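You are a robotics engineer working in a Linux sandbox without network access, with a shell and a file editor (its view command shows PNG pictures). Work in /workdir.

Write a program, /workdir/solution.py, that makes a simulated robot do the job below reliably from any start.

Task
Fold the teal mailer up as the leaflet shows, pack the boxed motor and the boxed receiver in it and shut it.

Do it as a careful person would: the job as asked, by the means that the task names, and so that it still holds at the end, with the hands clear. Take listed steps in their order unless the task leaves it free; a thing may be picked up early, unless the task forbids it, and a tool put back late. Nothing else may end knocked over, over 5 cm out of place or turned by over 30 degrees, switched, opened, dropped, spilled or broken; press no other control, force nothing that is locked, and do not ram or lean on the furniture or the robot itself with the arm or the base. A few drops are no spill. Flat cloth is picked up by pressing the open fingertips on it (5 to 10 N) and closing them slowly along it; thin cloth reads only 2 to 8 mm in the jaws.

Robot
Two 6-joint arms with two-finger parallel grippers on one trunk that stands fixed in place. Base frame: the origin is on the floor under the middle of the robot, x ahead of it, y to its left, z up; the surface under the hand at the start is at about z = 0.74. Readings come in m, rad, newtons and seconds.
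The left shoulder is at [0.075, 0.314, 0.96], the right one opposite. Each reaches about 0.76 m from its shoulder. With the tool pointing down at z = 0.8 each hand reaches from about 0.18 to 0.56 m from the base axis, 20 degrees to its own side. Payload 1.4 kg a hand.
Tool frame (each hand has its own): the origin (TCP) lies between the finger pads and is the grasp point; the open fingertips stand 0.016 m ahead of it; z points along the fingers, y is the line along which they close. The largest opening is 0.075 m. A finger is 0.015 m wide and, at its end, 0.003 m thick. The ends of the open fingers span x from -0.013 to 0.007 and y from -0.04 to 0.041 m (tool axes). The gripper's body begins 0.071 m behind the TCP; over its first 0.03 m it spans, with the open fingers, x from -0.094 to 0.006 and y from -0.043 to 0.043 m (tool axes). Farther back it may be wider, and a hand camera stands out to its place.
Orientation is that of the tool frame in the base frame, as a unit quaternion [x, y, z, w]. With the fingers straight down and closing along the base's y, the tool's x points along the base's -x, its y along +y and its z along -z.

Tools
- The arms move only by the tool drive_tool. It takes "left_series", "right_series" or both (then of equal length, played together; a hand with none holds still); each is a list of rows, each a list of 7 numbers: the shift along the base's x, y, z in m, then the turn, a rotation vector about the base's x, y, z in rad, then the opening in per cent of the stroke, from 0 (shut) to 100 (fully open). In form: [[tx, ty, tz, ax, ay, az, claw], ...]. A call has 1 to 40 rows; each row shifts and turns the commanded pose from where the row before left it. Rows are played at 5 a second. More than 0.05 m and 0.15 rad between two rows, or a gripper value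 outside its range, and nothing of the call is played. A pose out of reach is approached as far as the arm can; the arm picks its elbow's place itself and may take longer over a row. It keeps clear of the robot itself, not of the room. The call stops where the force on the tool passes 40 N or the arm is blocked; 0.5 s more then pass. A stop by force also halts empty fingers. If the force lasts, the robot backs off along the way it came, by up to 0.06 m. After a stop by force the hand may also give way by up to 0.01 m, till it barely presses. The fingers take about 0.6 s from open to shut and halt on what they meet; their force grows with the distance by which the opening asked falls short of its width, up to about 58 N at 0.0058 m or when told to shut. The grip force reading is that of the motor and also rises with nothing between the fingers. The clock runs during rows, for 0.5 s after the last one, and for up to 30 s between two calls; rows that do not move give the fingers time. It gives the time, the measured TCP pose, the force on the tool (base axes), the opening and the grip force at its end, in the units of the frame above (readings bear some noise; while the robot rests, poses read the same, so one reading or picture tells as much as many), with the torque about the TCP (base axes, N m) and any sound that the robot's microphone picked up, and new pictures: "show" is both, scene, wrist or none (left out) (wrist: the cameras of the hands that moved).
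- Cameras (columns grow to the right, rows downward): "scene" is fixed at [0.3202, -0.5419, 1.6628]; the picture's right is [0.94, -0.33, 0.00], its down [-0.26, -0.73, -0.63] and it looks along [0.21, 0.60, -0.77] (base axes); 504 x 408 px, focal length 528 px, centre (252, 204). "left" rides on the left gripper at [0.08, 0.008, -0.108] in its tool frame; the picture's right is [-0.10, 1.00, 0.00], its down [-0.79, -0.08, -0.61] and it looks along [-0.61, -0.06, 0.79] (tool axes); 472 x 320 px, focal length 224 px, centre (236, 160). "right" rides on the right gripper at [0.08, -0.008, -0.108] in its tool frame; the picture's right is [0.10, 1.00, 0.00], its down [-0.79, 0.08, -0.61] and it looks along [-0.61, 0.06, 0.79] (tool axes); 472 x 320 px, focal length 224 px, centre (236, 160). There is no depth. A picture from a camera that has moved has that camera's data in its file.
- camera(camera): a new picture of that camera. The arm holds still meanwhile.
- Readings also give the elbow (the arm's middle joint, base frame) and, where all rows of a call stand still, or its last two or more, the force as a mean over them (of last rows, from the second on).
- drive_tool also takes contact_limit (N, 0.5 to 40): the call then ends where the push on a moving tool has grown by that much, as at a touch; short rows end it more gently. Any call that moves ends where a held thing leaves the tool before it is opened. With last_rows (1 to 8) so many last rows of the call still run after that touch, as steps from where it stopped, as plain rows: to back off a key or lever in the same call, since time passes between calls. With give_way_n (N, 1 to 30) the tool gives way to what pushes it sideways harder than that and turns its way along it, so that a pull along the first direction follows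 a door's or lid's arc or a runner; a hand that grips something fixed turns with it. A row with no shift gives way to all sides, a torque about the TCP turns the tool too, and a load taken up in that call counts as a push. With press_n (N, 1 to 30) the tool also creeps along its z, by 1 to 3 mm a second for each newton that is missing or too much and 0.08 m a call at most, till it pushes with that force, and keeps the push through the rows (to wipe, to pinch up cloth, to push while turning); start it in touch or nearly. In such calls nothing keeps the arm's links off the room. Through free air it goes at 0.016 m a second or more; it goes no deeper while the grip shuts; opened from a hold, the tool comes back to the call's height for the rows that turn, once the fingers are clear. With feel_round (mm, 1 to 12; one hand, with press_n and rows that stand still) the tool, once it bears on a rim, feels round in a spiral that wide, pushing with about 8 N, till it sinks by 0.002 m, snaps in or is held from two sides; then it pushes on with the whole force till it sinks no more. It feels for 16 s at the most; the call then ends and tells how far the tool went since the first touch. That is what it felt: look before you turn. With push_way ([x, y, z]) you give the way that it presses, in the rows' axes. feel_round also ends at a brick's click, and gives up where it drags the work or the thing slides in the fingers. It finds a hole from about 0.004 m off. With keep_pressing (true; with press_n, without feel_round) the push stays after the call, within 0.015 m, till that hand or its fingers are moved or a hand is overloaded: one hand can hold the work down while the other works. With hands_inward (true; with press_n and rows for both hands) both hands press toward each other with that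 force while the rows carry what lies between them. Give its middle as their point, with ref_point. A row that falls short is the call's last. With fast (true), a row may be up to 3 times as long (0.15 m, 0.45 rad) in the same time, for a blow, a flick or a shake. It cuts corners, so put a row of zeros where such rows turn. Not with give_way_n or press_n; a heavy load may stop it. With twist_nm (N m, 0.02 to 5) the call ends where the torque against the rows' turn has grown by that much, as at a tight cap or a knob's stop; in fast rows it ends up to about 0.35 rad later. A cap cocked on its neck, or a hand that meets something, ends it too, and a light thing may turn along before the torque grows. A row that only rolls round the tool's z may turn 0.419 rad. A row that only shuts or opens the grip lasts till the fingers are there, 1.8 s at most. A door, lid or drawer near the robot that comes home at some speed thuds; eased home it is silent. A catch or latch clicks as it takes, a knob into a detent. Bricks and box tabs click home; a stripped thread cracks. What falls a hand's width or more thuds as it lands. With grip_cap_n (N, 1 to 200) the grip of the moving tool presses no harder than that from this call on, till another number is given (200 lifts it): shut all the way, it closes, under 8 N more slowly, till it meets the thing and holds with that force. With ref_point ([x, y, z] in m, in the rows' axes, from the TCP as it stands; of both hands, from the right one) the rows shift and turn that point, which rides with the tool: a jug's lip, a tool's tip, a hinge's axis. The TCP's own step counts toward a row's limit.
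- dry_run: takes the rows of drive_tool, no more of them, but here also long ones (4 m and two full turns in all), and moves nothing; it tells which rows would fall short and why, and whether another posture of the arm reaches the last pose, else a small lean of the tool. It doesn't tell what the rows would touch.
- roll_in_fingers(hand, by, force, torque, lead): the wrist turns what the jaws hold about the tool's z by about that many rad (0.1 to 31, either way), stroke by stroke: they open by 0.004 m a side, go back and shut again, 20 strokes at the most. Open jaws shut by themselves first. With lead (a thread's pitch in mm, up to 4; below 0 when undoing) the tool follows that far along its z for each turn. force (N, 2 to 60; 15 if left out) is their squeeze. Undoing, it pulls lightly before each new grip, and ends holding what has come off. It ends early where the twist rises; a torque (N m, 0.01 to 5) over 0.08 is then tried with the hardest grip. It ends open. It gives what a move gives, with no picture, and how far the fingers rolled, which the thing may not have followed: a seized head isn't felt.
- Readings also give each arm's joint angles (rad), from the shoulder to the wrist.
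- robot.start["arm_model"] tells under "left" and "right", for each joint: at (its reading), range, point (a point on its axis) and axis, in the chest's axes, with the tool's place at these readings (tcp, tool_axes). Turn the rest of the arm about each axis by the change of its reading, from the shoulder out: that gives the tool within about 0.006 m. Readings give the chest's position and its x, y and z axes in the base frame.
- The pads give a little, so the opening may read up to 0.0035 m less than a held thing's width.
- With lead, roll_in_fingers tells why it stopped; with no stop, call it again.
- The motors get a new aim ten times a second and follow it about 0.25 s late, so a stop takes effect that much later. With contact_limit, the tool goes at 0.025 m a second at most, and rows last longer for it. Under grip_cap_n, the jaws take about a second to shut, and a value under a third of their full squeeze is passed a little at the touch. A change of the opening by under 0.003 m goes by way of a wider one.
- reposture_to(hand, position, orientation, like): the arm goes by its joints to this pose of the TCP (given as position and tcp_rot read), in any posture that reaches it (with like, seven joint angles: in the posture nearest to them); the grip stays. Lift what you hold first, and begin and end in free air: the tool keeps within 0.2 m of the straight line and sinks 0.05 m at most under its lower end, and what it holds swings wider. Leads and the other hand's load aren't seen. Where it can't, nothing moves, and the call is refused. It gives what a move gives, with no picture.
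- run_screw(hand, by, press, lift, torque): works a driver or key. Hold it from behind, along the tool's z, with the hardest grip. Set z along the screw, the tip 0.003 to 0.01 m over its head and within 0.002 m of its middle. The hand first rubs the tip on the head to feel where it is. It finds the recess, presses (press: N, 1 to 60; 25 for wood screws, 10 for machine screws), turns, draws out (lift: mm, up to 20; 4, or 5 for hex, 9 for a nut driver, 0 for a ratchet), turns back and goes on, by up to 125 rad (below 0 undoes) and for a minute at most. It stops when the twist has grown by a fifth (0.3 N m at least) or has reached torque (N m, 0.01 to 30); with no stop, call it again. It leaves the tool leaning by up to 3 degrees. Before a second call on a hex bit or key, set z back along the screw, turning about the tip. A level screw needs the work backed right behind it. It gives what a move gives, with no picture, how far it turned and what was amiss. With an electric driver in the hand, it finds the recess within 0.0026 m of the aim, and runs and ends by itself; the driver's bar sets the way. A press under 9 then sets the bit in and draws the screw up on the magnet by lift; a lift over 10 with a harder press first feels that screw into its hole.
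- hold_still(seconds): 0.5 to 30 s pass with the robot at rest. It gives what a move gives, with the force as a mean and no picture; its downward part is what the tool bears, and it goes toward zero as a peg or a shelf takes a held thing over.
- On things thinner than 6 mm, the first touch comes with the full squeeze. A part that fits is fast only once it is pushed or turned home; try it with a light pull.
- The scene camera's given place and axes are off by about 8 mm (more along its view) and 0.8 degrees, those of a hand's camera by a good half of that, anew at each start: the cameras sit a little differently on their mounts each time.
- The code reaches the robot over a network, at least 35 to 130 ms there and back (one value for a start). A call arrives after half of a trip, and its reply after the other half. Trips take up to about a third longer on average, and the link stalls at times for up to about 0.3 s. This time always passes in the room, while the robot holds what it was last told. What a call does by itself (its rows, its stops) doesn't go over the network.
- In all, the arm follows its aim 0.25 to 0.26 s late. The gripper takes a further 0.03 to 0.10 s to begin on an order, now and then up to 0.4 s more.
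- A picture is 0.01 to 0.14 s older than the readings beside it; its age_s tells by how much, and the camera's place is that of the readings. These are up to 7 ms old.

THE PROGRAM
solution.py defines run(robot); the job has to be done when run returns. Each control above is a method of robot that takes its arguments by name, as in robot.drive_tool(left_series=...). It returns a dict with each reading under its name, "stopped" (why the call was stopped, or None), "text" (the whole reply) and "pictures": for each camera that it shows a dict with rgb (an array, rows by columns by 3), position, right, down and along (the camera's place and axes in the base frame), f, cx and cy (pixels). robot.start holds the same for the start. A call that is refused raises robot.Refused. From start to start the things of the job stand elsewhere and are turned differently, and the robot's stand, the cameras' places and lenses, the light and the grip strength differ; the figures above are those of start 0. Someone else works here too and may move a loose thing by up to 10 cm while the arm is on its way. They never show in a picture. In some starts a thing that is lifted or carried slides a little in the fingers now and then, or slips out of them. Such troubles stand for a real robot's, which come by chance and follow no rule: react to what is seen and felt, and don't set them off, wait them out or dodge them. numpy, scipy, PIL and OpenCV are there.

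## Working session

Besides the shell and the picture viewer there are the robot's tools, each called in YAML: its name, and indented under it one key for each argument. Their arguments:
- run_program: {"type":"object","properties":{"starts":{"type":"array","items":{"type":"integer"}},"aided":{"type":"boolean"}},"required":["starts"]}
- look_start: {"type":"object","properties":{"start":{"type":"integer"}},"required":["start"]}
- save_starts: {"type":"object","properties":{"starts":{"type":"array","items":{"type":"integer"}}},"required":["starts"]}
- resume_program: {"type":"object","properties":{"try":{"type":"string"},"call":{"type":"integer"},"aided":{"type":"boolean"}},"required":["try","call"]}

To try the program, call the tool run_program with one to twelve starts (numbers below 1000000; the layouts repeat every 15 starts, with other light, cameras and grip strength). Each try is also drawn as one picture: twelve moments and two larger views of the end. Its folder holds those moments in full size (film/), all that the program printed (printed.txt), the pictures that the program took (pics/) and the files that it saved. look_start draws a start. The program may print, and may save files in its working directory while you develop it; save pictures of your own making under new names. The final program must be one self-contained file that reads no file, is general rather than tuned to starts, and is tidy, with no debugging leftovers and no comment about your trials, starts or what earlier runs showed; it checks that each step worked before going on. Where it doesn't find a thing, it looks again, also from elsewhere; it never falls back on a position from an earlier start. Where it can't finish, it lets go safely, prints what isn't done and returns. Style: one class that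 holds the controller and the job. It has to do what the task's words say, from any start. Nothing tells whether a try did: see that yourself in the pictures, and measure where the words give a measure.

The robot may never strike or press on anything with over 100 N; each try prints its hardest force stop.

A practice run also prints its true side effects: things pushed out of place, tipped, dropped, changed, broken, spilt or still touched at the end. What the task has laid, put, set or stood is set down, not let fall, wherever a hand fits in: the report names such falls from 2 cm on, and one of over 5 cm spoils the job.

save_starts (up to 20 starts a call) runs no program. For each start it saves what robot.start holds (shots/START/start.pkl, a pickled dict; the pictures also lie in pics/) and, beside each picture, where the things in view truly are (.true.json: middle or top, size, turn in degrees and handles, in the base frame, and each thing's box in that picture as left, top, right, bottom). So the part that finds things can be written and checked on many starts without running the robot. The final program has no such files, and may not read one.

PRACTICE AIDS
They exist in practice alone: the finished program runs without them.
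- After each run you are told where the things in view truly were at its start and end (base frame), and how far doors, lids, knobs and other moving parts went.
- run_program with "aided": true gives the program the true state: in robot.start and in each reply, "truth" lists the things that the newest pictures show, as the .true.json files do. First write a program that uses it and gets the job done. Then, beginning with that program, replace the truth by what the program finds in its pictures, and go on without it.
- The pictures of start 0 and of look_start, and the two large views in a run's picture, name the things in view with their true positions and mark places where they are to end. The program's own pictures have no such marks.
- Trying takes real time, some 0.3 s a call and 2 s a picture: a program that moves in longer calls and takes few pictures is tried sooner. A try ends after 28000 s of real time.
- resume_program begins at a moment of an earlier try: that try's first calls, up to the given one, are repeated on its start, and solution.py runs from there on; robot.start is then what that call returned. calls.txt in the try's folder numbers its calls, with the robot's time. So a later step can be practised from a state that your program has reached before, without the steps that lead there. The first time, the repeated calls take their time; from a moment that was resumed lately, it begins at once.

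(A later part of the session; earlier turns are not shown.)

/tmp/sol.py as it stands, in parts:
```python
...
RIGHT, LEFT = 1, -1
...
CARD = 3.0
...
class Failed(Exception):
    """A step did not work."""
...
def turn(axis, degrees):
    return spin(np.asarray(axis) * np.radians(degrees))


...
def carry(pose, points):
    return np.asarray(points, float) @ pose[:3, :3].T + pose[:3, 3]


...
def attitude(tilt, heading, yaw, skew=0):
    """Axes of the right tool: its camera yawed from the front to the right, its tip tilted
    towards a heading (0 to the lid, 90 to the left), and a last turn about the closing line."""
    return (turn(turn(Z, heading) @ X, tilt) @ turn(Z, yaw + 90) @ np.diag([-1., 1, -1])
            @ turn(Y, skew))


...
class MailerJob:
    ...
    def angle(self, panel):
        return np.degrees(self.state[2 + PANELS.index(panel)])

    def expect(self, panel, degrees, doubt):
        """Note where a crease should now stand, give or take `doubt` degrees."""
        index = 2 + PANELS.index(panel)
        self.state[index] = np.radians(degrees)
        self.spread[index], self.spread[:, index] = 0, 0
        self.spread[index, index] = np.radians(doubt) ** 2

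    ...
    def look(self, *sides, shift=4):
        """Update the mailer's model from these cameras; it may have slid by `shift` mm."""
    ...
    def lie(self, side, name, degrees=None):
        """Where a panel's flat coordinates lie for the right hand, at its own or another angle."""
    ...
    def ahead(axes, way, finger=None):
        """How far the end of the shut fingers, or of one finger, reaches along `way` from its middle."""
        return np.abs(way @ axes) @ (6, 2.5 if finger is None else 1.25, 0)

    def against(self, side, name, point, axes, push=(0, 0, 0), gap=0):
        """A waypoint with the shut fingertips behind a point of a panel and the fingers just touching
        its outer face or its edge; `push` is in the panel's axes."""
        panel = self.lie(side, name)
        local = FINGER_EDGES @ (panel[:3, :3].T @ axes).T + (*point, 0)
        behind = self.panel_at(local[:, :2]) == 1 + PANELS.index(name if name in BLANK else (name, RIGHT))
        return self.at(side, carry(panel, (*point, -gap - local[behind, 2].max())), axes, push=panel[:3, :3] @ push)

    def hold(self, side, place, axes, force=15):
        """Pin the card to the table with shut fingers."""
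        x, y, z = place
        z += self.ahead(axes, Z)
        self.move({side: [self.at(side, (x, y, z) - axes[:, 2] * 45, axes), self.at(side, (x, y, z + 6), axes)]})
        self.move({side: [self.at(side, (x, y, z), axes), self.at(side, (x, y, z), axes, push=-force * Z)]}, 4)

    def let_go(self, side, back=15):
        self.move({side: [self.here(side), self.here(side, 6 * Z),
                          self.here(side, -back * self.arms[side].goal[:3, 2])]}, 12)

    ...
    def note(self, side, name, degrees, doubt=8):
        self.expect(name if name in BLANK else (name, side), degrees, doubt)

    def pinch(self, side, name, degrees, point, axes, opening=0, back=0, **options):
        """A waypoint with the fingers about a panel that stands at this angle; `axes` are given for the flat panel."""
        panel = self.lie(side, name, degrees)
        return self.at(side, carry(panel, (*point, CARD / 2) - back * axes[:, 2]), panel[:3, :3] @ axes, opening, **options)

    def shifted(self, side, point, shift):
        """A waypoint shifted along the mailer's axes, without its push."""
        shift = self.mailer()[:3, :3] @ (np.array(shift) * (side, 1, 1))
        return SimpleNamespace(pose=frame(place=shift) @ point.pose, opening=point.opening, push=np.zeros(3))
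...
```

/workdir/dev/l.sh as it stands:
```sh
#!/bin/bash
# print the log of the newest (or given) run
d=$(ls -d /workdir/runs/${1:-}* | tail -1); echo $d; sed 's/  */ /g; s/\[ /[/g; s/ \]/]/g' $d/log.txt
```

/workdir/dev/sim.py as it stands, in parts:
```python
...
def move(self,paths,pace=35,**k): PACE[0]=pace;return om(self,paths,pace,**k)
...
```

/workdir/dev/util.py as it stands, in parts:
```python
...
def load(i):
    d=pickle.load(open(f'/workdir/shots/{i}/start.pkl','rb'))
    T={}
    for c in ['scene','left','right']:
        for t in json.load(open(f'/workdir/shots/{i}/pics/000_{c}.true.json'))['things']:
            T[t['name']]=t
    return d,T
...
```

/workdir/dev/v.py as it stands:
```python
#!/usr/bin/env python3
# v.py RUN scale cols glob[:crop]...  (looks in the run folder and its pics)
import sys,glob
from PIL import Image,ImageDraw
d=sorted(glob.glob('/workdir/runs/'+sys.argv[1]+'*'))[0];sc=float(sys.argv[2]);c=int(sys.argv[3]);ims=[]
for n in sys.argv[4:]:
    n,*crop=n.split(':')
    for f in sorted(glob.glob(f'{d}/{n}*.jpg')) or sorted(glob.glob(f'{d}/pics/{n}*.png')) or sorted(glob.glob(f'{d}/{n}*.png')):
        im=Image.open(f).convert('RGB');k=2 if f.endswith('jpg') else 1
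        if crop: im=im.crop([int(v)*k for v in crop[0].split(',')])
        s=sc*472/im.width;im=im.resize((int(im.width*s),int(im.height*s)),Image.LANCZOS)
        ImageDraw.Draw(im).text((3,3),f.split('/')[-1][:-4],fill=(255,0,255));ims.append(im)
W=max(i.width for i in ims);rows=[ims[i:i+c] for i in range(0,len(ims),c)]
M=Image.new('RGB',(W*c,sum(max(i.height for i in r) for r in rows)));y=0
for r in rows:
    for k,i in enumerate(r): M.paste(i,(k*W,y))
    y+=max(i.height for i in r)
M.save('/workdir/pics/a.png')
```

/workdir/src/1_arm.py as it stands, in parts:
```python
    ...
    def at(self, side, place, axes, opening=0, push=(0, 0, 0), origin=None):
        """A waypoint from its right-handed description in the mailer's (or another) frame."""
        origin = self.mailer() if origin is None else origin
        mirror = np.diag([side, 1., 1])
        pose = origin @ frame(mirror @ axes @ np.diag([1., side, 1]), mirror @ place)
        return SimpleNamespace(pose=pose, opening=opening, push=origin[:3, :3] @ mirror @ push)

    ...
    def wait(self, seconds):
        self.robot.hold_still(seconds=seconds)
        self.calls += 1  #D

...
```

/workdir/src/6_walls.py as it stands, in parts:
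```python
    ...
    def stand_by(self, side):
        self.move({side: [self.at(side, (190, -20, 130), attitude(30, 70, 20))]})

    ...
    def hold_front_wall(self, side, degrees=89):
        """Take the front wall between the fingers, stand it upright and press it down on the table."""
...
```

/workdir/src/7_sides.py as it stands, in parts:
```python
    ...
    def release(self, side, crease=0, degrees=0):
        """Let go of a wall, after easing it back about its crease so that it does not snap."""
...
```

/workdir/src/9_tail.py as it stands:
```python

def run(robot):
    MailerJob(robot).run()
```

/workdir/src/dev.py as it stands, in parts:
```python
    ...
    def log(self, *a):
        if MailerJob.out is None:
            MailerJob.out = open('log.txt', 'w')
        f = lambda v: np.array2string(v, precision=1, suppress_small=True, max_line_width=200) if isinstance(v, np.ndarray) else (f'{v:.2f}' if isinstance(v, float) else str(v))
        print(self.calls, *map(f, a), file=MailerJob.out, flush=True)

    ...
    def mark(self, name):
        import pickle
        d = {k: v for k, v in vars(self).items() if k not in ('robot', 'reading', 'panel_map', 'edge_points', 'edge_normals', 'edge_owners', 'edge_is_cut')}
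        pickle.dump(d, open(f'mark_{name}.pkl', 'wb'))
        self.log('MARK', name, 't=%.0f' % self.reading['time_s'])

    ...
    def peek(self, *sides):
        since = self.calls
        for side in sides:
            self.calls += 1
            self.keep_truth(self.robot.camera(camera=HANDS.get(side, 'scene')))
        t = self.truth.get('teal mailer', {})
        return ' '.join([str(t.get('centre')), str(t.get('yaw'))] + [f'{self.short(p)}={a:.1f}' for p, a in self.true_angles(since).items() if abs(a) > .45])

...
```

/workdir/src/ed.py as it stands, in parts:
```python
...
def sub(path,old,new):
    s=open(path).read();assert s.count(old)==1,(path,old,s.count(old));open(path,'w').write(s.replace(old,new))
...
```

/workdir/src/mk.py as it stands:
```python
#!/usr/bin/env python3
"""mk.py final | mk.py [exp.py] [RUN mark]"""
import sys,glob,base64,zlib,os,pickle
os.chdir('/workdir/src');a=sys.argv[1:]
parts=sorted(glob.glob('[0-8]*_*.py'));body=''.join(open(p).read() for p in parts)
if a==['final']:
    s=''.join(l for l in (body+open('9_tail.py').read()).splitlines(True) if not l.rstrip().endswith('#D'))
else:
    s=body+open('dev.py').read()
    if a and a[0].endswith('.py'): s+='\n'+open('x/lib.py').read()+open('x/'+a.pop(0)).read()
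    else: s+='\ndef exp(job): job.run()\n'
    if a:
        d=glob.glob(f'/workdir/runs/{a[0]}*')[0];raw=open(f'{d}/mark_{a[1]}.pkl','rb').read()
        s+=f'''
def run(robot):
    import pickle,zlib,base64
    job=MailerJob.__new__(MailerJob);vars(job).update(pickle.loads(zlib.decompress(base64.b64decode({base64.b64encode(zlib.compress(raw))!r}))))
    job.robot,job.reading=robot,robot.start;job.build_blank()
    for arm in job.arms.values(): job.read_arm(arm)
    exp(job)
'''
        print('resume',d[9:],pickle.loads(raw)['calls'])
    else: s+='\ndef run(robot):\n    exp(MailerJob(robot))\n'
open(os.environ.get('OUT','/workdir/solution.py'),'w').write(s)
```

View /workdir/pics/a.png

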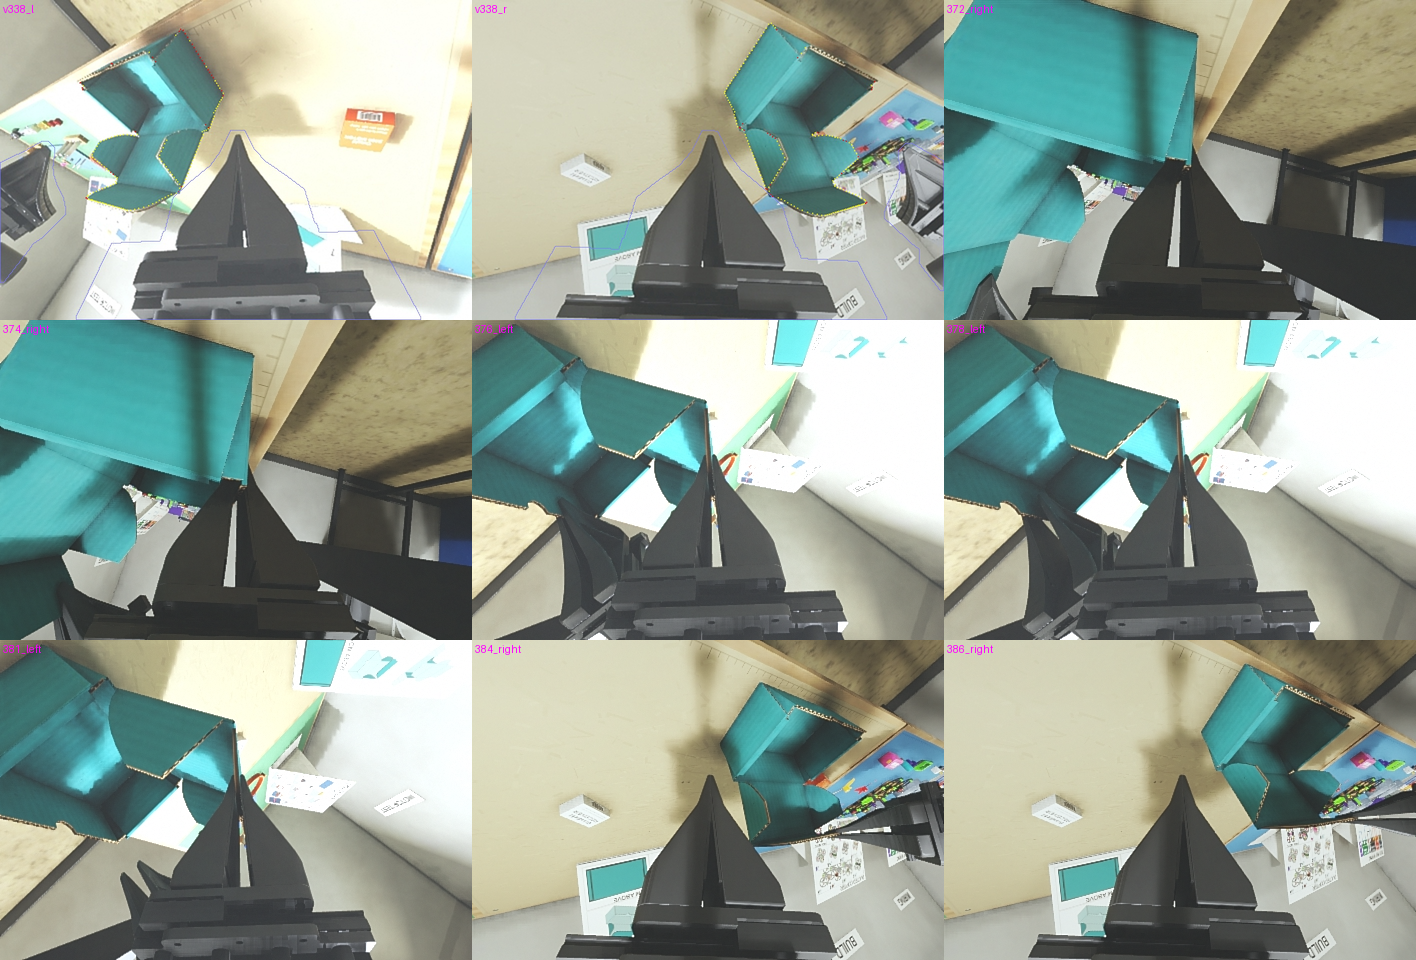

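```bash
cd /workdir
cat dev/sim.py; cat src/ed.py; python3 - <<'E'
import json,glob
f=sorted(glob.glob('/workdir/shots/11/*.true.json')+glob.glob('/workdir/shots/11/pics/*.true.json'))
print(f)
d=json.load(open(f[-1]))
for t in (d if isinstance(d,list) else d.get('things',d)):
    if 'mailer' in t['name'] and t['name'] not in('teal mailer','teal mailer lid','teal mailer tuck flap'): continue
    print(t)
E
```

```text
#!/usr/bin/env python3
"""dry-run solution.py offline on a fake robot that goes where it is told (finds unreachable poses and crashes)"""
import sys,os,pickle,glob,numpy as np,runpy,traceback
from scipy.spatial.transform import Rotation
os.makedirs('/tmp/sim',exist_ok=True);os.chdir('/tmp/sim')
G=runpy.run_path('/workdir/solution.py');MJ=G['MailerJob']
st=pickle.load(open('/workdir/shots/3/start.pkl','rb'))
class Rb:
    start=st;t=0
    def drive_tool(s,**k):
        s.t+=.2*max(len(v) for n,v in k.items() if n.endswith('series'))+.7
        return dict(st,stopped=None,text='',time_s=s.t)
    def hold_still(s,**k): return dict(st,stopped=None,text='',time_s=s.t)
def read_arm(self,arm):
    if not hasattr(arm,'wanted'): return old(self,arm)
    arm.joints=arm.wanted;arm.read=self.chain(arm,arm.joints)[0];arm.width=max(arm.opening,2.5)
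old=MJ.read_arm;MJ.read_arm=read_arm
MJ.true_angles=lambda s,k:{p:99 for p in G['PANELS']}
MJ.peek=lambda s,*a:'';MJ.look=lambda s,*a,**k:True;MJ.mark=lambda s,n:None
def trace(self,paths):
    for a in self.arms.values():
        if not hasattr(a,'rows'): a.rows=[(a.wanted,self.solve(a,a.aim,a.wanted)[0],a.opening)]
    rows=[a.rows if a.side in paths else a.rows[-1:] for a in self.arms.values()]
    n=max(map(len,rows));g=[];m=[]
    for i in sorted({*range(0,n,2),n-1}):
        r=[x[min(i,len(x)-1)] for x in rows]
        for a,x in zip(self.arms.values(),r): a.width=x[2]
        g.append([self.gap([x[k] for x in r]) for k in (0,1)]+[i])
    g=np.array(g);w=[]
    for a,rr in zip(self.arms.values(),rows):
        if a.side in paths:
            q=np.array([x[k] for x in rr for k in (0,1)]);mg=np.minimum(q-a.limits[:,0],np.minimum(a.limits[:,1],[9,9,2.75,9,9,9])-q).min(0)
            if mg.min()<.12: w.append(f'{a.name[0]}J{mg.argmin()+1} {mg.min():.2f}')
    for k,nm in enumerate(('GAP','AIMGAP')):
        if g[:,k].min()<(12,22)[k]: w.append(f'{nm} {g[:,k].min():.0f}@{g[g[:,k].argmin(),2]:.0f}/{n}')
    if PACE[0]>=12 or os.environ.get('C'):
        import cv2
        if not DT: DT.extend(cv2.distanceTransform(np.uint8(self.panel_map!=i+1),cv2.DIST_L2,5)/2 for i in range(len(G['PANELS'])))
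        F=np.linalg.inv(self.panel_frames(self.state)[0])
        for a,rr in zip(self.arms.values(),rows):
            if a.side not in paths: continue
            best={}
            for i,x in enumerate(rr):
                c=self.cloud(x[2]);c=c[c[:,2]<-10];P=G['carry'](self.true_pose(a,x[0]),c)
                v=P[:,2].min()-740
                if v<best.get('table',(3,))[0]: best['table']=(v,i,0)
                for k,f in enumerate(F):
                    L=G['carry'](f,P);cell=np.clip((L[:,:2]+(210,110))*2,0,(839,719));ex=np.linalg.norm(cell/2-(210,110)-L[:,:2],axis=1);cell=cell.astype(int)
                    d=np.hypot(DT[k][cell[:,1],cell[:,0]]+ex,L[:,2]-1.5)-1.5;need=np.minimum(-c[:,2]*.12,10);j=(d-need).argmin();nm=self.short(G['PANELS'][k])
                    if d[j]-need[j]<0 and d[j]<best.get(nm,(99,))[0]: best[nm]=(d[j],i,-c[j,2])
            w+=[f'{a.name[0]}:{k}{v[0]:.0f}@{v[1]}/{len(rr)}s{v[2]:.0f}' for k,v in best.items()]
    for a,rr in zip(self.arms.values(),rows):
        if a.side in paths:
            B=[self.body(a,x[k]) for x in rr[::2]+rr[-1:] for k in (0,1)]
            r=min(min(np.hypot(*b[0][:,:2].T).min(),np.hypot(*b[1][:,:2].T).min()-36) for b in B)
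            if r<float(os.environ.get('R',192)): w.append(f'{a.name[0]}BODY {r:.0f} J3 {max(x[1][2] for x in rr):.2f}')
    if os.environ.get('V'): print(self.calls,g.round().tolist())
    if w: print(self.calls,[f'{f.name}:{f.lineno}' for f in traceback.extract_stack()[-6:-3] if 'solution' in f.filename],*w)
MJ.trace=trace
DT=[];PACE=[0];om=MJ.move
def move(self,paths,pace=35,**k): PACE[0]=pace;return om(self,paths,pace,**k)
MJ.move=move
MJ.log=lambda s,*a:print(*a) if a and a[0]=='UNREACH' else None
r=Rb()
try: G['run'](r);print('ok t=%.0f'%r.t)
except Exception: print(traceback.format_exc(limit=-5)[-900:])
import re
def sub(path,old,new):
    s=open(path).read();assert s.count(old)==1,(path,old,s.count(old));open(path,'w').write(s.replace(old,new))
def fn(path,name,new):
    "replace a def (method or function) by name"
    s=open(path).read()
    m=re.search(r'^( *)(@staticmethod\n *)?def '+name+r'\(',s,re.M);assert m,name
    ind=m.group(1);e=re.compile(r'\n\n+(?= {0,%d}\S)'%len(ind)).search(s,m.end())
    end=e.start()+1 if e else len(s.rstrip('\n'))+1
    open(path,'w').write(s[:m.start()]+new.strip('\n')+'\n'+s[end:] if new.strip() else s[:m.start()]+s[end:].lstrip('\n'))
['/workdir/shots/11/pics/000_left.true.json', '/workdir/shots/11/pics/000_right.true.json', '/workdir/shots/11/pics/000_scene.true.json']
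{'name': 'teal mailer', 'centre': [0.485, -0.05, 0.741], 'size': [0.166, 0.089, 0.003], 'yaw': -88.0, 'tilt': 0, 'foot_top_z': [0.74, 0.743], 'box': [204, 167, 257, 220]}
{'name': 'boxed motor', 'centre': [0.521, 0.229, 0.75], 'size': [0.046, 0.046, 0.02], 'yaw': -107.0, 'tilt': 0, 'foot_top_z': [0.74, 0.76], 'box': [154, 248, 178, 272]}
{'name': 'boxed receiver', 'centre': [0.601, -0.247, 0.748], 'size': [0.054, 0.036, 0.016], 'yaw': -136.0, 'tilt': 0, 'foot_top_z': [0.74, 0.756], 'box': [224, 126, 242, 140]}
{'name': 'stubby aerial', 'centre': [0.418, 0.51, 0.761], 'size': [0.015, 0.015, 0.042], 'yaw': -90.0, 'tilt': 0, 'foot_top_z': [0.74, 0.782]}
{'name': 'pink drone battery', 'centre': [0.42, 0.42, 0.753], 'size': [0.06, 0.03, 0.027], 'yaw': -93.0, 'tilt': 0, 'foot_top_z': [0.74, 0.767]}
{'name': 'red thumb nut', 'centre': [0.416, -0.503, 0.747], 'size': [0.02, 0.02, 0.014], 'yaw': -90.0, 'tilt': 0, 'foot_top_z': [0.74, 0.754], 'box': [313, 103, 319, 109]}
{'name': 'red thumb nut', 'centre': [0.416, -0.555, 0.747], 'size': [0.02, 0.02, 0.014], 'yaw': -90.0, 'tilt': 0, 'foot_top_z': [0.74, 0.754], 'box': [320, 93, 325, 100]}
{'name': 'purple thumb nut', 'centre': [0.418, 0.563, 0.748], 'size': [0.016, 0.016, 0.016], 'yaw': -90.0, 'tilt': 0, 'foot_top_z': [0.74, 0.756], 'box': [109, 395, 118, 403]}
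{'name': 'guard post', 'centre': [0.49, -0.515, 0.784], 'size': [0.016, 0.016, 0.076], 'yaw': -90.0, 'tilt': 0, 'foot_top_z': [0.746, 0.822], 'box': [297, 79, 303, 96]}
{'name': 'guard post', 'centre': [0.49, -0.56, 0.784], 'size': [0.016, 0.016, 0.076], 'yaw': -90.0, 'tilt': 0, 'foot_top_z': [0.746, 0.822], 'box': [303, 72, 309, 88]}
{'name': 'brass spacer block', 'centre': [0.416, -0.635, 0.746], 'size': [0.071, 0.024, 0.012], 'yaw': -87.0, 'tilt': 0, 'foot_top_z': [0.74, 0.752], 'box': [325, 75, 338, 92]}
{'name': 'guard post', 'centre': [0.49, -0.605, 0.784], 'size': [0.016, 0.016, 0.076], 'yaw': -90.0, 'tilt': 0, 'foot_top_z': [0.746, 0.822], 'box': [308, 64, 314, 81]}
{'name': 'yellow push-on propeller', 'centre': [0.548, 0.408, 0.748], 'size': [0.071, 0.077, 0.016], 'yaw': -39.0, 'tilt': 0, 'foot_top_z': [0.74, 0.756]}
{'name': 'red push-on propeller', 'centre': [0.548, 0.533, 0.748], 'size': [0.071, 0.077, 0.016], 'yaw': -70.0, 'tilt': 0, 'foot_top_z': [0.74, 0.756]}
{'name': 'top plate', 'centre': [0.418, 0.725, 0.746], 'size': [0.126, 0.036, 0.012], 'yaw': -88.0, 'tilt': 0, 'foot_top_z': [0.74, 0.751]}
```

```bash
cd /workdir/src; cat > 8_lid.py <<'E'

    # ---- Lid ----

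    def fold_wing(self, side):
        """Fold a wing nearly flat and hold it there, until it springs back no farther than square."""
        def poker(degrees, force=0, gap=0):
            self.note(side, 'wing', degrees)
            self.expect('lid', lid + force * 3 * np.cos(np.radians(degrees)), 3)
            return self.against(side, 'wing', (109, 153), attitude(55, 85, 0, -20), force * Z, gap)

        deeper = 4
        for _ in range(4):
            start, lid = self.angle(('wing', side)), self.angle('lid')
            behind = poker(start, gap=6)
            self.move({side: [self.shifted(side, behind, (50, -10, 35)), self.shifted(side, behind, (30, 0, 6))]})
            self.move({side: [behind]}, 6)
            self.move({side: [poker(degrees, 1.6, -deeper * degrees / 158) for degrees in np.linspace(start + 8, 158, 12)]}, 6)
            self.log('wing', deeper, self.peek(side, -side))  #D
            self.wait(10)
            self.move({side: [poker(135, 1), poker(112, .5), poker(92), poker(80, gap=8)]}, 10)
            self.move({side: [self.shifted(side, poker(80, gap=8), (45, -5, 30))]})
            self.note(side, 'wing', 88)
            self.look(side)
            if self.angle(('wing', side)) > 87.5:
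                return
            deeper += np.clip((93 - self.angle(('wing', side))) * .6, 3, 7)
        raise Failed('a wing does not stay folded')

    def set_lid(self, closing, tuck):
        """Expect the lid this many degrees forward of upright, and the tuck flap at its angle."""
        self.expect('lid', closing + 90 - self.angle('back'), 6)
        self.expect('tuck', tuck, 8)

    def fold_tuck(self, side):
        """Crease the tuck flap while the other hand holds the front wall, then bring the lid forward by it."""
        def about(opening, x=48, y=214):
            return self.at(side, carry(self.lie(side, 'tuck'), (x, y, CARD / 2)), attitude(4, 0, 90, -34), opening)

        def grip(closing, tuck, opening=0, back=0, down=7):
            self.set_lid(closing, tuck)
            return self.pinch(side, 'tuck', tuck, (48, 214), attitude(-90, 0, 90, -34), opening, back, push=-down * Z)

        self.move({side: [about(50, 150, 220), about(50, 95, 225)]})
        self.move({side: [about(50), about(22), grip(-15, 20, 14, down=0), grip(-15, 20, down=0), grip(-15, 20, down=0)]}, 8)
        self.log('tuck pinched', self.arms[side].width, self.peek(-side))  #D
        self.move({side: [grip(-20, degrees, down=3) for degrees in (35, 50, 65)]}, 6)
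        self.log('tuck folded', self.peek(-side))  #D
        self.release(-side)
        self.stand_by(-side)
        self.move({side: [grip(-20, 65, down=5), grip(-20, 86, down=5)]}, 6)
        self.log('tuck most', self.peek(-side))  #D
        self.wait(6)
        self.move({side: [grip(-5, 62), grip(10, 48), grip(22, 42, down=5), grip(32, 35, down=4)]}, 6)
        self.log('lid forward', self.peek(-side))  #D
        self.wait(8)
        self.move({side: [grip(22, 40, down=2), grip(12, 44, down=0), grip(12, 44, 12, down=0), grip(12, 44, 30, down=0)]}, 6)
        self.move({side: [grip(12, 44, 30, 50, 0)]}, 15)

    def back_up(self, side):
        """Stand the fingers behind the back wall, so that the mailer cannot slide away."""
        stop = self.at(side, carry(self.lie(side, 'back'), (2, 84, -7.5)), attitude(50, 90, 0))
        self.move({side: [self.shifted(side, stop, (130, 0, 70)), self.shifted(side, stop, (70, 25, 45)),
                          self.shifted(side, stop, (0, 14, 0))]})
        self.move({side: [stop]}, 4)

    def close_lid(self, side):
        """Lead the tuck flap into the box with one finger, and press the lid down with the other."""
        def on_tuck(closing, tuck, tilt, force=0, lift=0):
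            self.set_lid(closing, tuck)
            axes, flap = attitude(tilt, 0, 90, -20), self.lie(side, 'tuck')
            front = carry(flap, (0, 222, -self.ahead(axes, flap[:3, 2], 1)))
            return self.at(side, front + turn(X, tilt) @ Y * 24.7 + lift * Z, axes, 47, force * (flap[:3, 2] - .3 * Z))

        def on_lid(closing, tilt, opening, down):
            self.set_lid(closing, 80)
            axes, lid = attitude(tilt, 0, 90, -20), self.lie(side, 'lid')
            behind = carry(lid, (0, 150, -self.ahead(axes, lid[:3, 2], 1)))
            return self.at(side, behind - turn(X, tilt) @ Y * (opening / 2 + 1.25), axes, opening, -down * Z)

        closing, tuck = self.angle('lid') + self.angle('back') - 90, self.angle('tuck')
        self.move({side: [self.shifted(side, on_tuck(closing, tuck, 14), (50, 0, 45)), on_tuck(closing, tuck, 14, lift=10)]}, 25)
        self.move({side: [on_tuck(closing, tuck, 14, .3), on_tuck(35, 58, 14, .8)]}, 5)
        self.log('A', self.peek(-side))  #D
        self.move({side: [on_tuck(47, 76, 15, 1.3), on_tuck(53, 92, 18, 2), on_tuck(57, 98, 19, 2.2)]}, 5)
        self.log('B', self.peek(-side))  #D
        self.move({side: [on_tuck(66, 93, 17, 2)]}, 4)
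        self.log('C', self.peek(-side))  #D
        self.move({side: [on_lid(68, 14, 47, 2), on_lid(70, 12, 56, 2.5), on_lid(72, 6, 66, 3)]}, 4)
        self.log('D', self.peek(-side))  #D
        self.move({side: [on_lid(82, 3, 72, 3), on_lid(92, 2, 72, 4)]}, 4)
        self.log('E', self.peek(-side))  #D
        self.wait(10)
        self.log('E2', self.peek(-side))  #D
        self.let_go(side, 60)
        self.log('F', self.peek(-side))  #D

    def press_lid(self, side):
        """Press the lid's front edge home and keep it there until its crease has taken a set."""
        self.hold(side, (0, -22, 58), attitude(10, 45, 60), 8)
        self.log('G', self.peek(-side))  #D
        self.wait(15)
        self.let_go(side, 60)
        self.set_lid(90, 90)
E
cat > x/a.py <<'E'
def exp(j):
    j.verbose=False
    j.look(RIGHT,LEFT)
    j.hold_front_wall(LEFT,j.angle('front'));j.look(RIGHT);j.fold_wing(RIGHT);j.stand_by(RIGHT);j.release(LEFT);j.stand_by(LEFT);j.look(RIGHT,LEFT)
    j.hold_front_wall(RIGHT,j.angle('front'));j.look(LEFT);j.fold_wing(LEFT);j.mark('wings');j.verbose=True
    j.fold_tuck(LEFT);j.stand_by(LEFT);j.look(RIGHT,LEFT,shift=8);j.mark('tuck')
    if j.angle('lid')<15: return
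    j.back_up(LEFT);j.close_lid(RIGHT);j.stand_by(RIGHT);j.let_go(LEFT,100);j.stand_by(LEFT);j.look(RIGHT,LEFT,shift=8);j.wait(20);j.log(j.peek(1,-1,0))
E
./mk.py a.py 087 sides; ../dev/sim.py
```

```text
resume runs/087_start11 280
292 ['run:1475', 'exp:1464', 'release:1157'] l:front4@2/6s33
308 ['exp:1466', 'fold_tuck:1215', 'release:1157'] r:front4@0/6s33
309 ['exp:1466', 'fold_tuck:1215', 'release:1159'] AIMGAP 18@2/7
313 ['run:1475', 'exp:1466', 'fold_tuck:1220'] lJ3 -0.02 lBODY 185 J3 2.77
315 ['run:1475', 'exp:1466', 'fold_tuck:1223'] lJ3 0.03
316 ['run:1475', 'exp:1466', 'fold_tuck:1224'] lJ3 0.07
322 ['run:1475', 'exp:1468', 'close_lid:1251'] AIMGAP 16@12/13
323 ['run:1475', 'exp:1468', 'close_lid:1253'] AIMGAP 10@3/4
324 ['run:1475', 'exp:1468', 'close_lid:1255'] AIMGAP 12@0/8
325 ['run:1475', 'exp:1468', 'close_lid:1257'] AIMGAP 13@5/6
327 ['exp:1468', 'close_lid:1261', 'let_go:835'] AIMGAP 12@2/10
329 ['run:1475', 'exp:1468', 'let_go:835'] l:back-1@1/13s45 l:lid-1@0/13s63 l:Lbe5@0/13s76 l:Lw4@0/13s63 l:Lo6@0/13s76
ok t=124
```

```bash
cd /workdir/src; python3 - <<'E'
from ed import *
sub('8_lid.py',"stop = self.at(side, carry(self.lie(side, 'back'), (2, 84, -7.5)), attitude(50, 90, 0))","stop = self.against(side, 'back', (0, 86), attitude(54, 90, 0), gap=1.5)")
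sub('8_lid.py',"grip(32, 35, down=4)","grip(31, 34, down=4)")
s=open('8_lid.py').read().replace("attitude(tilt, 0, 90, -20)","attitude(tilt, 0, 90, -33)");open('8_lid.py','w').write(s)
E
./mk.py a.py 087 sides; C=1 ../dev/sim.py | tail -14
```

```text
resume runs/087_start11 280
306 ['run:1475', 'exp:1466', 'fold_tuck:1213'] l:tuck-1@18/19s21
307 ['exp:1466', 'fold_tuck:1215', 'release:1155'] r:front-0@0/4s33
308 ['exp:1466', 'fold_tuck:1215', 'release:1157'] r:front4@0/6s33
309 ['exp:1466', 'fold_tuck:1215', 'release:1159'] AIMGAP 18@2/7
311 ['run:1475', 'exp:1466', 'fold_tuck:1217'] l:tuck-1@10/11s21
313 ['run:1475', 'exp:1466', 'fold_tuck:1220'] lJ3 -0.00 l:tuck-1@14/15s21 lBODY 188 J3 2.75
315 ['run:1475', 'exp:1466', 'fold_tuck:1223'] lJ3 0.04 l:tuck-1@5/8s21
316 ['run:1475', 'exp:1466', 'fold_tuck:1224'] lJ3 0.07
319 ['run:1475', 'exp:1468', 'back_up:1231'] l:back2@3/4s72 l:lid2@3/4s72 l:Lbe3@3/4s76 l:Lw1@3/4s72 l:Lo9@3/4s76
323 ['run:1475', 'exp:1468', 'close_lid:1253'] r:lid1@3/4s14
325 ['run:1475', 'exp:1468', 'close_lid:1257'] AIMGAP 19@4/6
327 ['exp:1468', 'close_lid:1261', 'let_go:835'] AIMGAP 16@0/10
329 ['run:1475', 'exp:1468', 'let_go:835'] l:back1@1/13s54 l:lid1@0/13s63 l:Lbe3@0/13s76 l:Lw6@0/13s72 l:Lo9@0/13s76
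ok t=125
```

resume_program:
  try: "runs/087_start11"
  call: 280
  aided: true

```text
start 11: the program crashed; ended at 779 s after 93 calls; force stops 0; side effects: mb box lid is still touched; mb box flap is still touched; picture: runs/088_start11/film.png
truly, at the start (base frame, m): teal mailer middle [0.485, -0.05, 0.741], turned -88.0 degrees; boxed motor middle [0.521, 0.229, 0.75], turned -107.0 degrees; teal mailer inside top [0.489, -0.05, 0.743], turned -88.0 degrees; boxed receiver middle [0.601, -0.247, 0.748], turned -136.0 degrees; stubby aerial middle [0.418, 0.51, 0.761], turned -90.0 degrees; pink drone battery middle [0.42, 0.42, 0.753], turned -93.0 degrees; red thumb nut middle [0.416, -0.503, 0.747], turned -90.0 degrees; red thumb nut middle [0.416, -0.555, 0.747], turned -90.0 degrees; purple thumb nut middle [0.418, 0.563, 0.748], turned -90.0 degrees; guard post middle [0.49, -0.515, 0.784], turned -90.0 degrees; guard post middle [0.49, -0.56, 0.784], turned -90.0 degrees; brass spacer block middle [0.416, -0.635, 0.746], turned -87.0 degrees; guard post middle [0.49, -0.605, 0.784], turned -90.0 degrees; yellow push-on propeller middle [0.548, 0.408, 0.748], turned -39.0 degrees; red push-on propeller middle [0.548, 0.533, 0.748], turned -70.0 degrees; top plate middle [0.418, 0.725, 0.746], turned -88.0 degrees
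truly, at the end (base frame, m): teal mailer middle [0.337, -0.136, 0.804], turned -152.0 degrees; boxed motor middle [0.521, 0.229, 0.75], turned -107.0 degrees; teal mailer inside top [0.339, -0.139, 0.802], turned -152.0 degrees; boxed receiver middle [0.601, -0.247, 0.748], turned -136.0 degrees; teal mailer tuck flap middle [0.399, -0.209, 0.882], turned to 87.1 degrees (shut 90.0, open 0.0); teal mailer lid middle [0.39, -0.218, 0.833], turned to 37.2 degrees (shut 90.0, open 0.0); teal mailer right lid wing middle [0.325, -0.232, 0.857], turned to 102.2 degrees (shut 90.0, open 0.0); teal mailer right wall top middle [0.297, -0.208, 0.858], turned to 84.7 degrees (shut 90.0, open 0.0); teal mailer left lid wing middle [0.443, -0.168, 0.825], turned to 94.6 degrees (shut 90.0, open 0.0); teal mailer right inner wall middle [0.287, -0.19, 0.84], turned to 94.6 degrees (shut 90.0, open 0.0); teal mailer front wall middle [0.344, -0.121, 0.859], turned to 78.7 degrees (shut 90.0, open 0.0); teal mailer back wall middle [0.358, -0.185, 0.783], turned to 78.4 degrees (shut 90.0, open 0.0); teal mailer right outer wall middle [0.28, -0.192, 0.841], turned to 89.4 degrees (shut 90.0, open 0.0); teal mailer right front ear middle [0.28, -0.171, 0.865], turned to 89.2 degrees (shut 90.0, open 0.0); teal mailer left inner wall middle [0.418, -0.119, 0.804], turned to 94.7 degrees (shut 90.0, open 0.0); teal mailer left front ear middle [0.417, -0.097, 0.827], turned to 89.2 degrees (shut 90.0, open 0.0)
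truly, parts that move: teal mailer left inner wall turns from 90 (shut) to 0 (open) degrees: 1.2 at the start, 1.2 to 101.5 on the way, 94.7 at the end; teal mailer left wall top turns from 90 (shut) to 0 (open) degrees: 1.2 at the start, 1.1 to 87.7 on the way, 84.6 at the end; teal mailer right wall top turns from 90 (shut) to 0 (open) degrees: 85.8 at the start, 84.7 to 86 on the way, 84.7 at the end; teal mailer left lid wing turns from 90 (shut) to 0 (open) degrees: 0 at the start, 0 to 158.7 on the way, 94.6 at the end; teal mailer right lid wing turns from 90 (shut) to 0 (open) degrees: 0 at the start, 0 to 172 on the way, 102.2 at the end; teal mailer left outer wall turns from 90 (shut) to 0 (open) degrees: 29.7 at the start, 29.7 to 91.2 on the way, 89.4 at the end; teal mailer left front ear turns from 90 (shut) to 0 (open) degrees: 83.9 at the start, 83.9 to 95.1 on the way, 89.2 at the end; teal mailer right outer wall turns from 90 (shut) to 0 (open) degrees: 89.4 at the start, 89.3 to 89.4 on the way, 89.4 at the end
Traceback (most recent call last):
  File "solution.py", line 1475, in run
    exp(job)
    ~~~^^^^^
  File "solution.py", line 1468, in exp
    j.back_up(LEFT);j.close_lid(RIGHT);j.stand_by(RIGHT);j.let_go(LEFT,100);j.stand_by(LEFT);j.look(RIGHT,LEFT,shift=8);j.wait(20);j.log(j.peek(1,-1,0))
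                                                                                             ~~~~~~^^^^^^^^^^^^^^^^^^^^
  File "solution.py", line 638, in look
    assert fit.share > .4  #D
           ^^^^^^^^^^^^^^
AssertionError
```

```bash
cd /workdir; dev/l.sh | sed -E 's/ [RL](fe|be|o|t|i)=[0-9.~()]+//g' | cut -c1-200
```

```text
/workdir/runs/088_start11
282 LOOK [1, -1] 0.84/366 [398.7 -2.6] -90.3 d [0.2 0.2] front=79 back=81 lid=-16 tuck=-3
286 LOOK [1] 0.87/145 [401.3 0.2] -89.4 d [2.6 2.8] front=79(80) back=80(80) lid=-15
291 wing 4 [0.406, -0.012, 0.742] -89.0 front=79.6 lid=-21.8 tuck=-1.3 Rw=145.6
295 LOOK [1] 0.90/133 [405. 4.6] -86.9 d [3.7 4.4] front=79(80) back=79(79) lid=-13(-13) Rw=87(86)
300 wing 7.50 [0.406, -0.012, 0.742] -89.0 front=79.4 back=78.6 lid=-19.5 tuck=-1.3 Rw=171.9
304 LOOK [1] 0.87/132 [406.8 5.3] -87.0 d [1.7 0.7] front=79(79) back=79(78) lid=-15 Rw=105(103)
307 eased [0.406, -0.012, 0.742] -90.0 front=79.3 back=78.4
309 opened [0.406, -0.012, 0.741] -89.0 front=79.3 back=78.4
311 out [0.406, -0.012, 0.741] -89.0 front=79.3 back=78.4 lid=-14.8 Rw=102.6
314 LOOK [1, -1] 0.77/319 [405.4 3.5] -87.2 d [-1.4 -1.8] front=79 back=79 lid=-15 Rw=102(103)
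318 LOOK [-1] 0.77/154 [407.1 0.2] -87.5 d [1.7 -3.3] front=78(79) back=79(78) lid=-15 Rw=103(103)
323 wing 4 [0.41, -0.013, 0.742] -92.0 front=79.4 back=78.4 lid=-21.5 tuck=-1.2 Lw=158.7
327 LOOK [-1] 0.85/130 [409.4 -1.8] -89.3 d [2.4 -2.] front=79(79) back=78(78) lid=-15 Rw=103(102) Lw=95(95)
327 MARK wings t=680
328 l [95.2 112.7 167.3] e [0.2 0.7 -0.2] F [0.1 -0.3 0.4] w50
329 l [49.9 101.2 163.] e [1.9 25.4 -3.8] F [-4.2 2.6 -6.3] w14 stopped in row 11 (left hand): the held thing left the tool; the commanded pose is now the measured one
330 r [38.8 -52. 33.5] e [4.3 1.8 -2.8] F [-0.1 -0.8 -10.3] w3
330 l [49.3 79.6 167.7] e [1.3 3.9 0.9] F [-1. 0.5 -1.6] w2
331 tuck pinched 2.10 [0.411, -0.013, 0.742] -91.0 front=79.0 back=78.1 lid=-6.5 tuck=22.4 Rw=102.5 Lw=94.7
332 l [50.6 68.2 154.2] e [2.6 2. -2.6] F [0.7 -1.7 -0.8] w2
333 tuck folded [0.411, -0.013, 0.741] -91.0 front=78.8 back=78.1 lid=-11.6 tuck=67.9 Rw=102.5 Lw=94.7
334 r [36.9 -49.9 35.2] e [-2. 2. 1.6] F [0.4 -0.3 -1.1] w3
335 eased [0.411, -0.013, 0.741] -91.0 front=78.8 back=78.1 lid=-11.6 tuck=68.0 Rw=102.5 Lw=94.7
336 r [42.2 -54.1 31.4] e [3.3 -2.3 -2.1] F [-0.7 0.3 0.4] w18
337 opened [0.41, -0.013, 0.742] -91.0 front=78.8 back=78.1 lid=-11.6 tuck=68.1 Rw=102.5 Lw=94.7
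338 r [62.7 -57.9 98.4] e [1.8 -1.2 -1.9] F [-0.2 -0.1 1.1] w18 GAP 28
339 out [0.41, -0.013, 0.742] -91.0 front=78.8 lid=-11.1 tuck=68.0 Rw=102.5 Lw=94.7
340 r [193.7 -23.1 127.5] e [3.7 -3.1 -2.5] F [-1.4 0.7 -2.3] w0
341 l [49.8 62.4 142.9] e [1.8 1.8 -5.8] F [2.3 -5.1 -2.3] w2
342 tuck most [0.409, -0.013, 0.742] -91.0 back=78.1 lid=-11.1 tuck=90.1 Rw=102.5 Lw=94.7
344 l [49.1 -6.7 144.6] e [1.1 5.9 2.6] F [1.4 -4.5 -2.8] w2
345 lid forward [0.406, -0.013, 0.741] -91.0 front=78.8 back=78.2 lid=32.4 tuck=46.7 Rw=102.5 Lw=94.7
347 l [46.9 17.7 154.] e [-1.1 1.9 -2.1] F [2.6 -4.4 2.8] w30
348 l [75.2 -17.1 177.4] e [-0.7 1.5 -1.9] F [1.3 -2.7 1.4] w30
349 l [189.5 -19.5 127.2] e [-0.5 0.5 -2.8] F [0.5 -0.3 0.5] w0
351 LOOK [1, -1] 0.68/334 [404.7 -2.2] -88.8 d [-4.7 -0.4] front=79 back=78 lid=19 tuck=51 Rw=103(102) Lw=95(95)
351 MARK tuck t=735
352 l [-0.6 81.4 37.2] e [-0.6 2. -2.2] F [0.3 -0.4 -0.4] w0
353 l [-1.6 67.8 35.9] e [-1.6 2.4 -3.5] F [0.1 0.2 -0.] w0
354 r [2.8 40.3 177.5] e [2.8 -3. -3.2] F [-0.2 -0.1 0.9] w46
355 r [2.2 -0.4 138.6] e [2.2 3.4 2.2] F [-0.7 -0.4 -1.3] w46
356 A [0.405, -0.016, 0.743] -91.0 back=78.5 lid=41.6 tuck=67.7 Rw=102.5 Lw=94.7
357 r [3.7 -11.3 82.1] e [3.7 -0.3 -0.] F [-1.4 2.8 -3.1] w47
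358 B [0.412, -0.016, 0.741] -90.0 front=78.8 back=78.6 lid=75.7 tuck=78.1 Rw=102.4 Lw=94.7
359 r [0.4 -10.3 72.3] e [0.4 4.6 4.2] F [-0.6 1.4 -1.9] w47
360 C [0.412, -0.017, 0.741] -90.0 front=78.8 back=78.6 lid=81.9 tuck=80.3 Rw=102.4 Lw=94.7
361 r [2.2 -12.7 74.5] e [2.2 9.6 1.3] F [-0.7 -1.3 -1.9] w66
362 D [0.412, -0.017, 0.741] -90.0 front=78.8 back=78.6 lid=78.4 tuck=79.3 Rw=102.3 Lw=94.7
363 r [-2.2 -10. 72.2] e [-2.2 19.5 13.5] F [-1.8 -1.2 -6.5] w72 GAP 33
364 E [0.412, -0.017, 0.741] -90.0 front=78.8 back=78.5 lid=77.9 tuck=79.0 Rw=102.3 Lw=94.7
366 E2 [0.412, -0.017, 0.741] -90.0 front=78.6 back=78.4 lid=78.5 tuck=78.7 Rw=102.3 Lw=94.6
367 r [33.9 -31.9 107.1] e [1.2 -0.6 -2.] F [-0. -0.1 1.1] w72
368 F [0.385, -0.034, 0.741] -91.0 front=78.6 back=78.4 lid=47.4 tuck=52.2 Rw=102.3 Lw=94.6
369 r [193.8 -22.6 127.5] e [3.8 -2.6 -2.5] F [-1.3 0.8 -1.5] w51
370 l [80.1 66.7 94.] e [-0.8 1.3 -4.2] F [0.4 -0.1 0.2] w0
371 l [189.2 -17.6 128.2] e [-0.8 2.4 -1.8] F [0.2 -0.1 -0.1] w0
373 LOOK [1, -1] 0.11/369 [394.6 -0.4] -90.3 d [-10.1 1.7] front=79(79) back=78(78) lid=37(37) tuck=75~3(87) Rw=102(102) Lw=95(95)
```

```bash
cd /workdir; ls runs/088*/pics | grep png | tail -16 | tr '\n' ' '; python3 - <<'E'
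import glob,os
f=sorted(glob.glob('/workdir/runs/088*/pics/*.png'))[-11:]
os.system('/workdir/dev/v.py 088 1.0 3 '+' '.join(os.path.basename(x)[:-4] for x in f[:9]))
E
```

```text
390_left.png 392_left.png 395_left.png 398_right.png 401_right.png 406_right.png 407_left.png 413_left.png 415_left.png 417_left.png 419_left.png 421_left.png 423_left.png 425_left.png 430_right.png 431_left.png 
```

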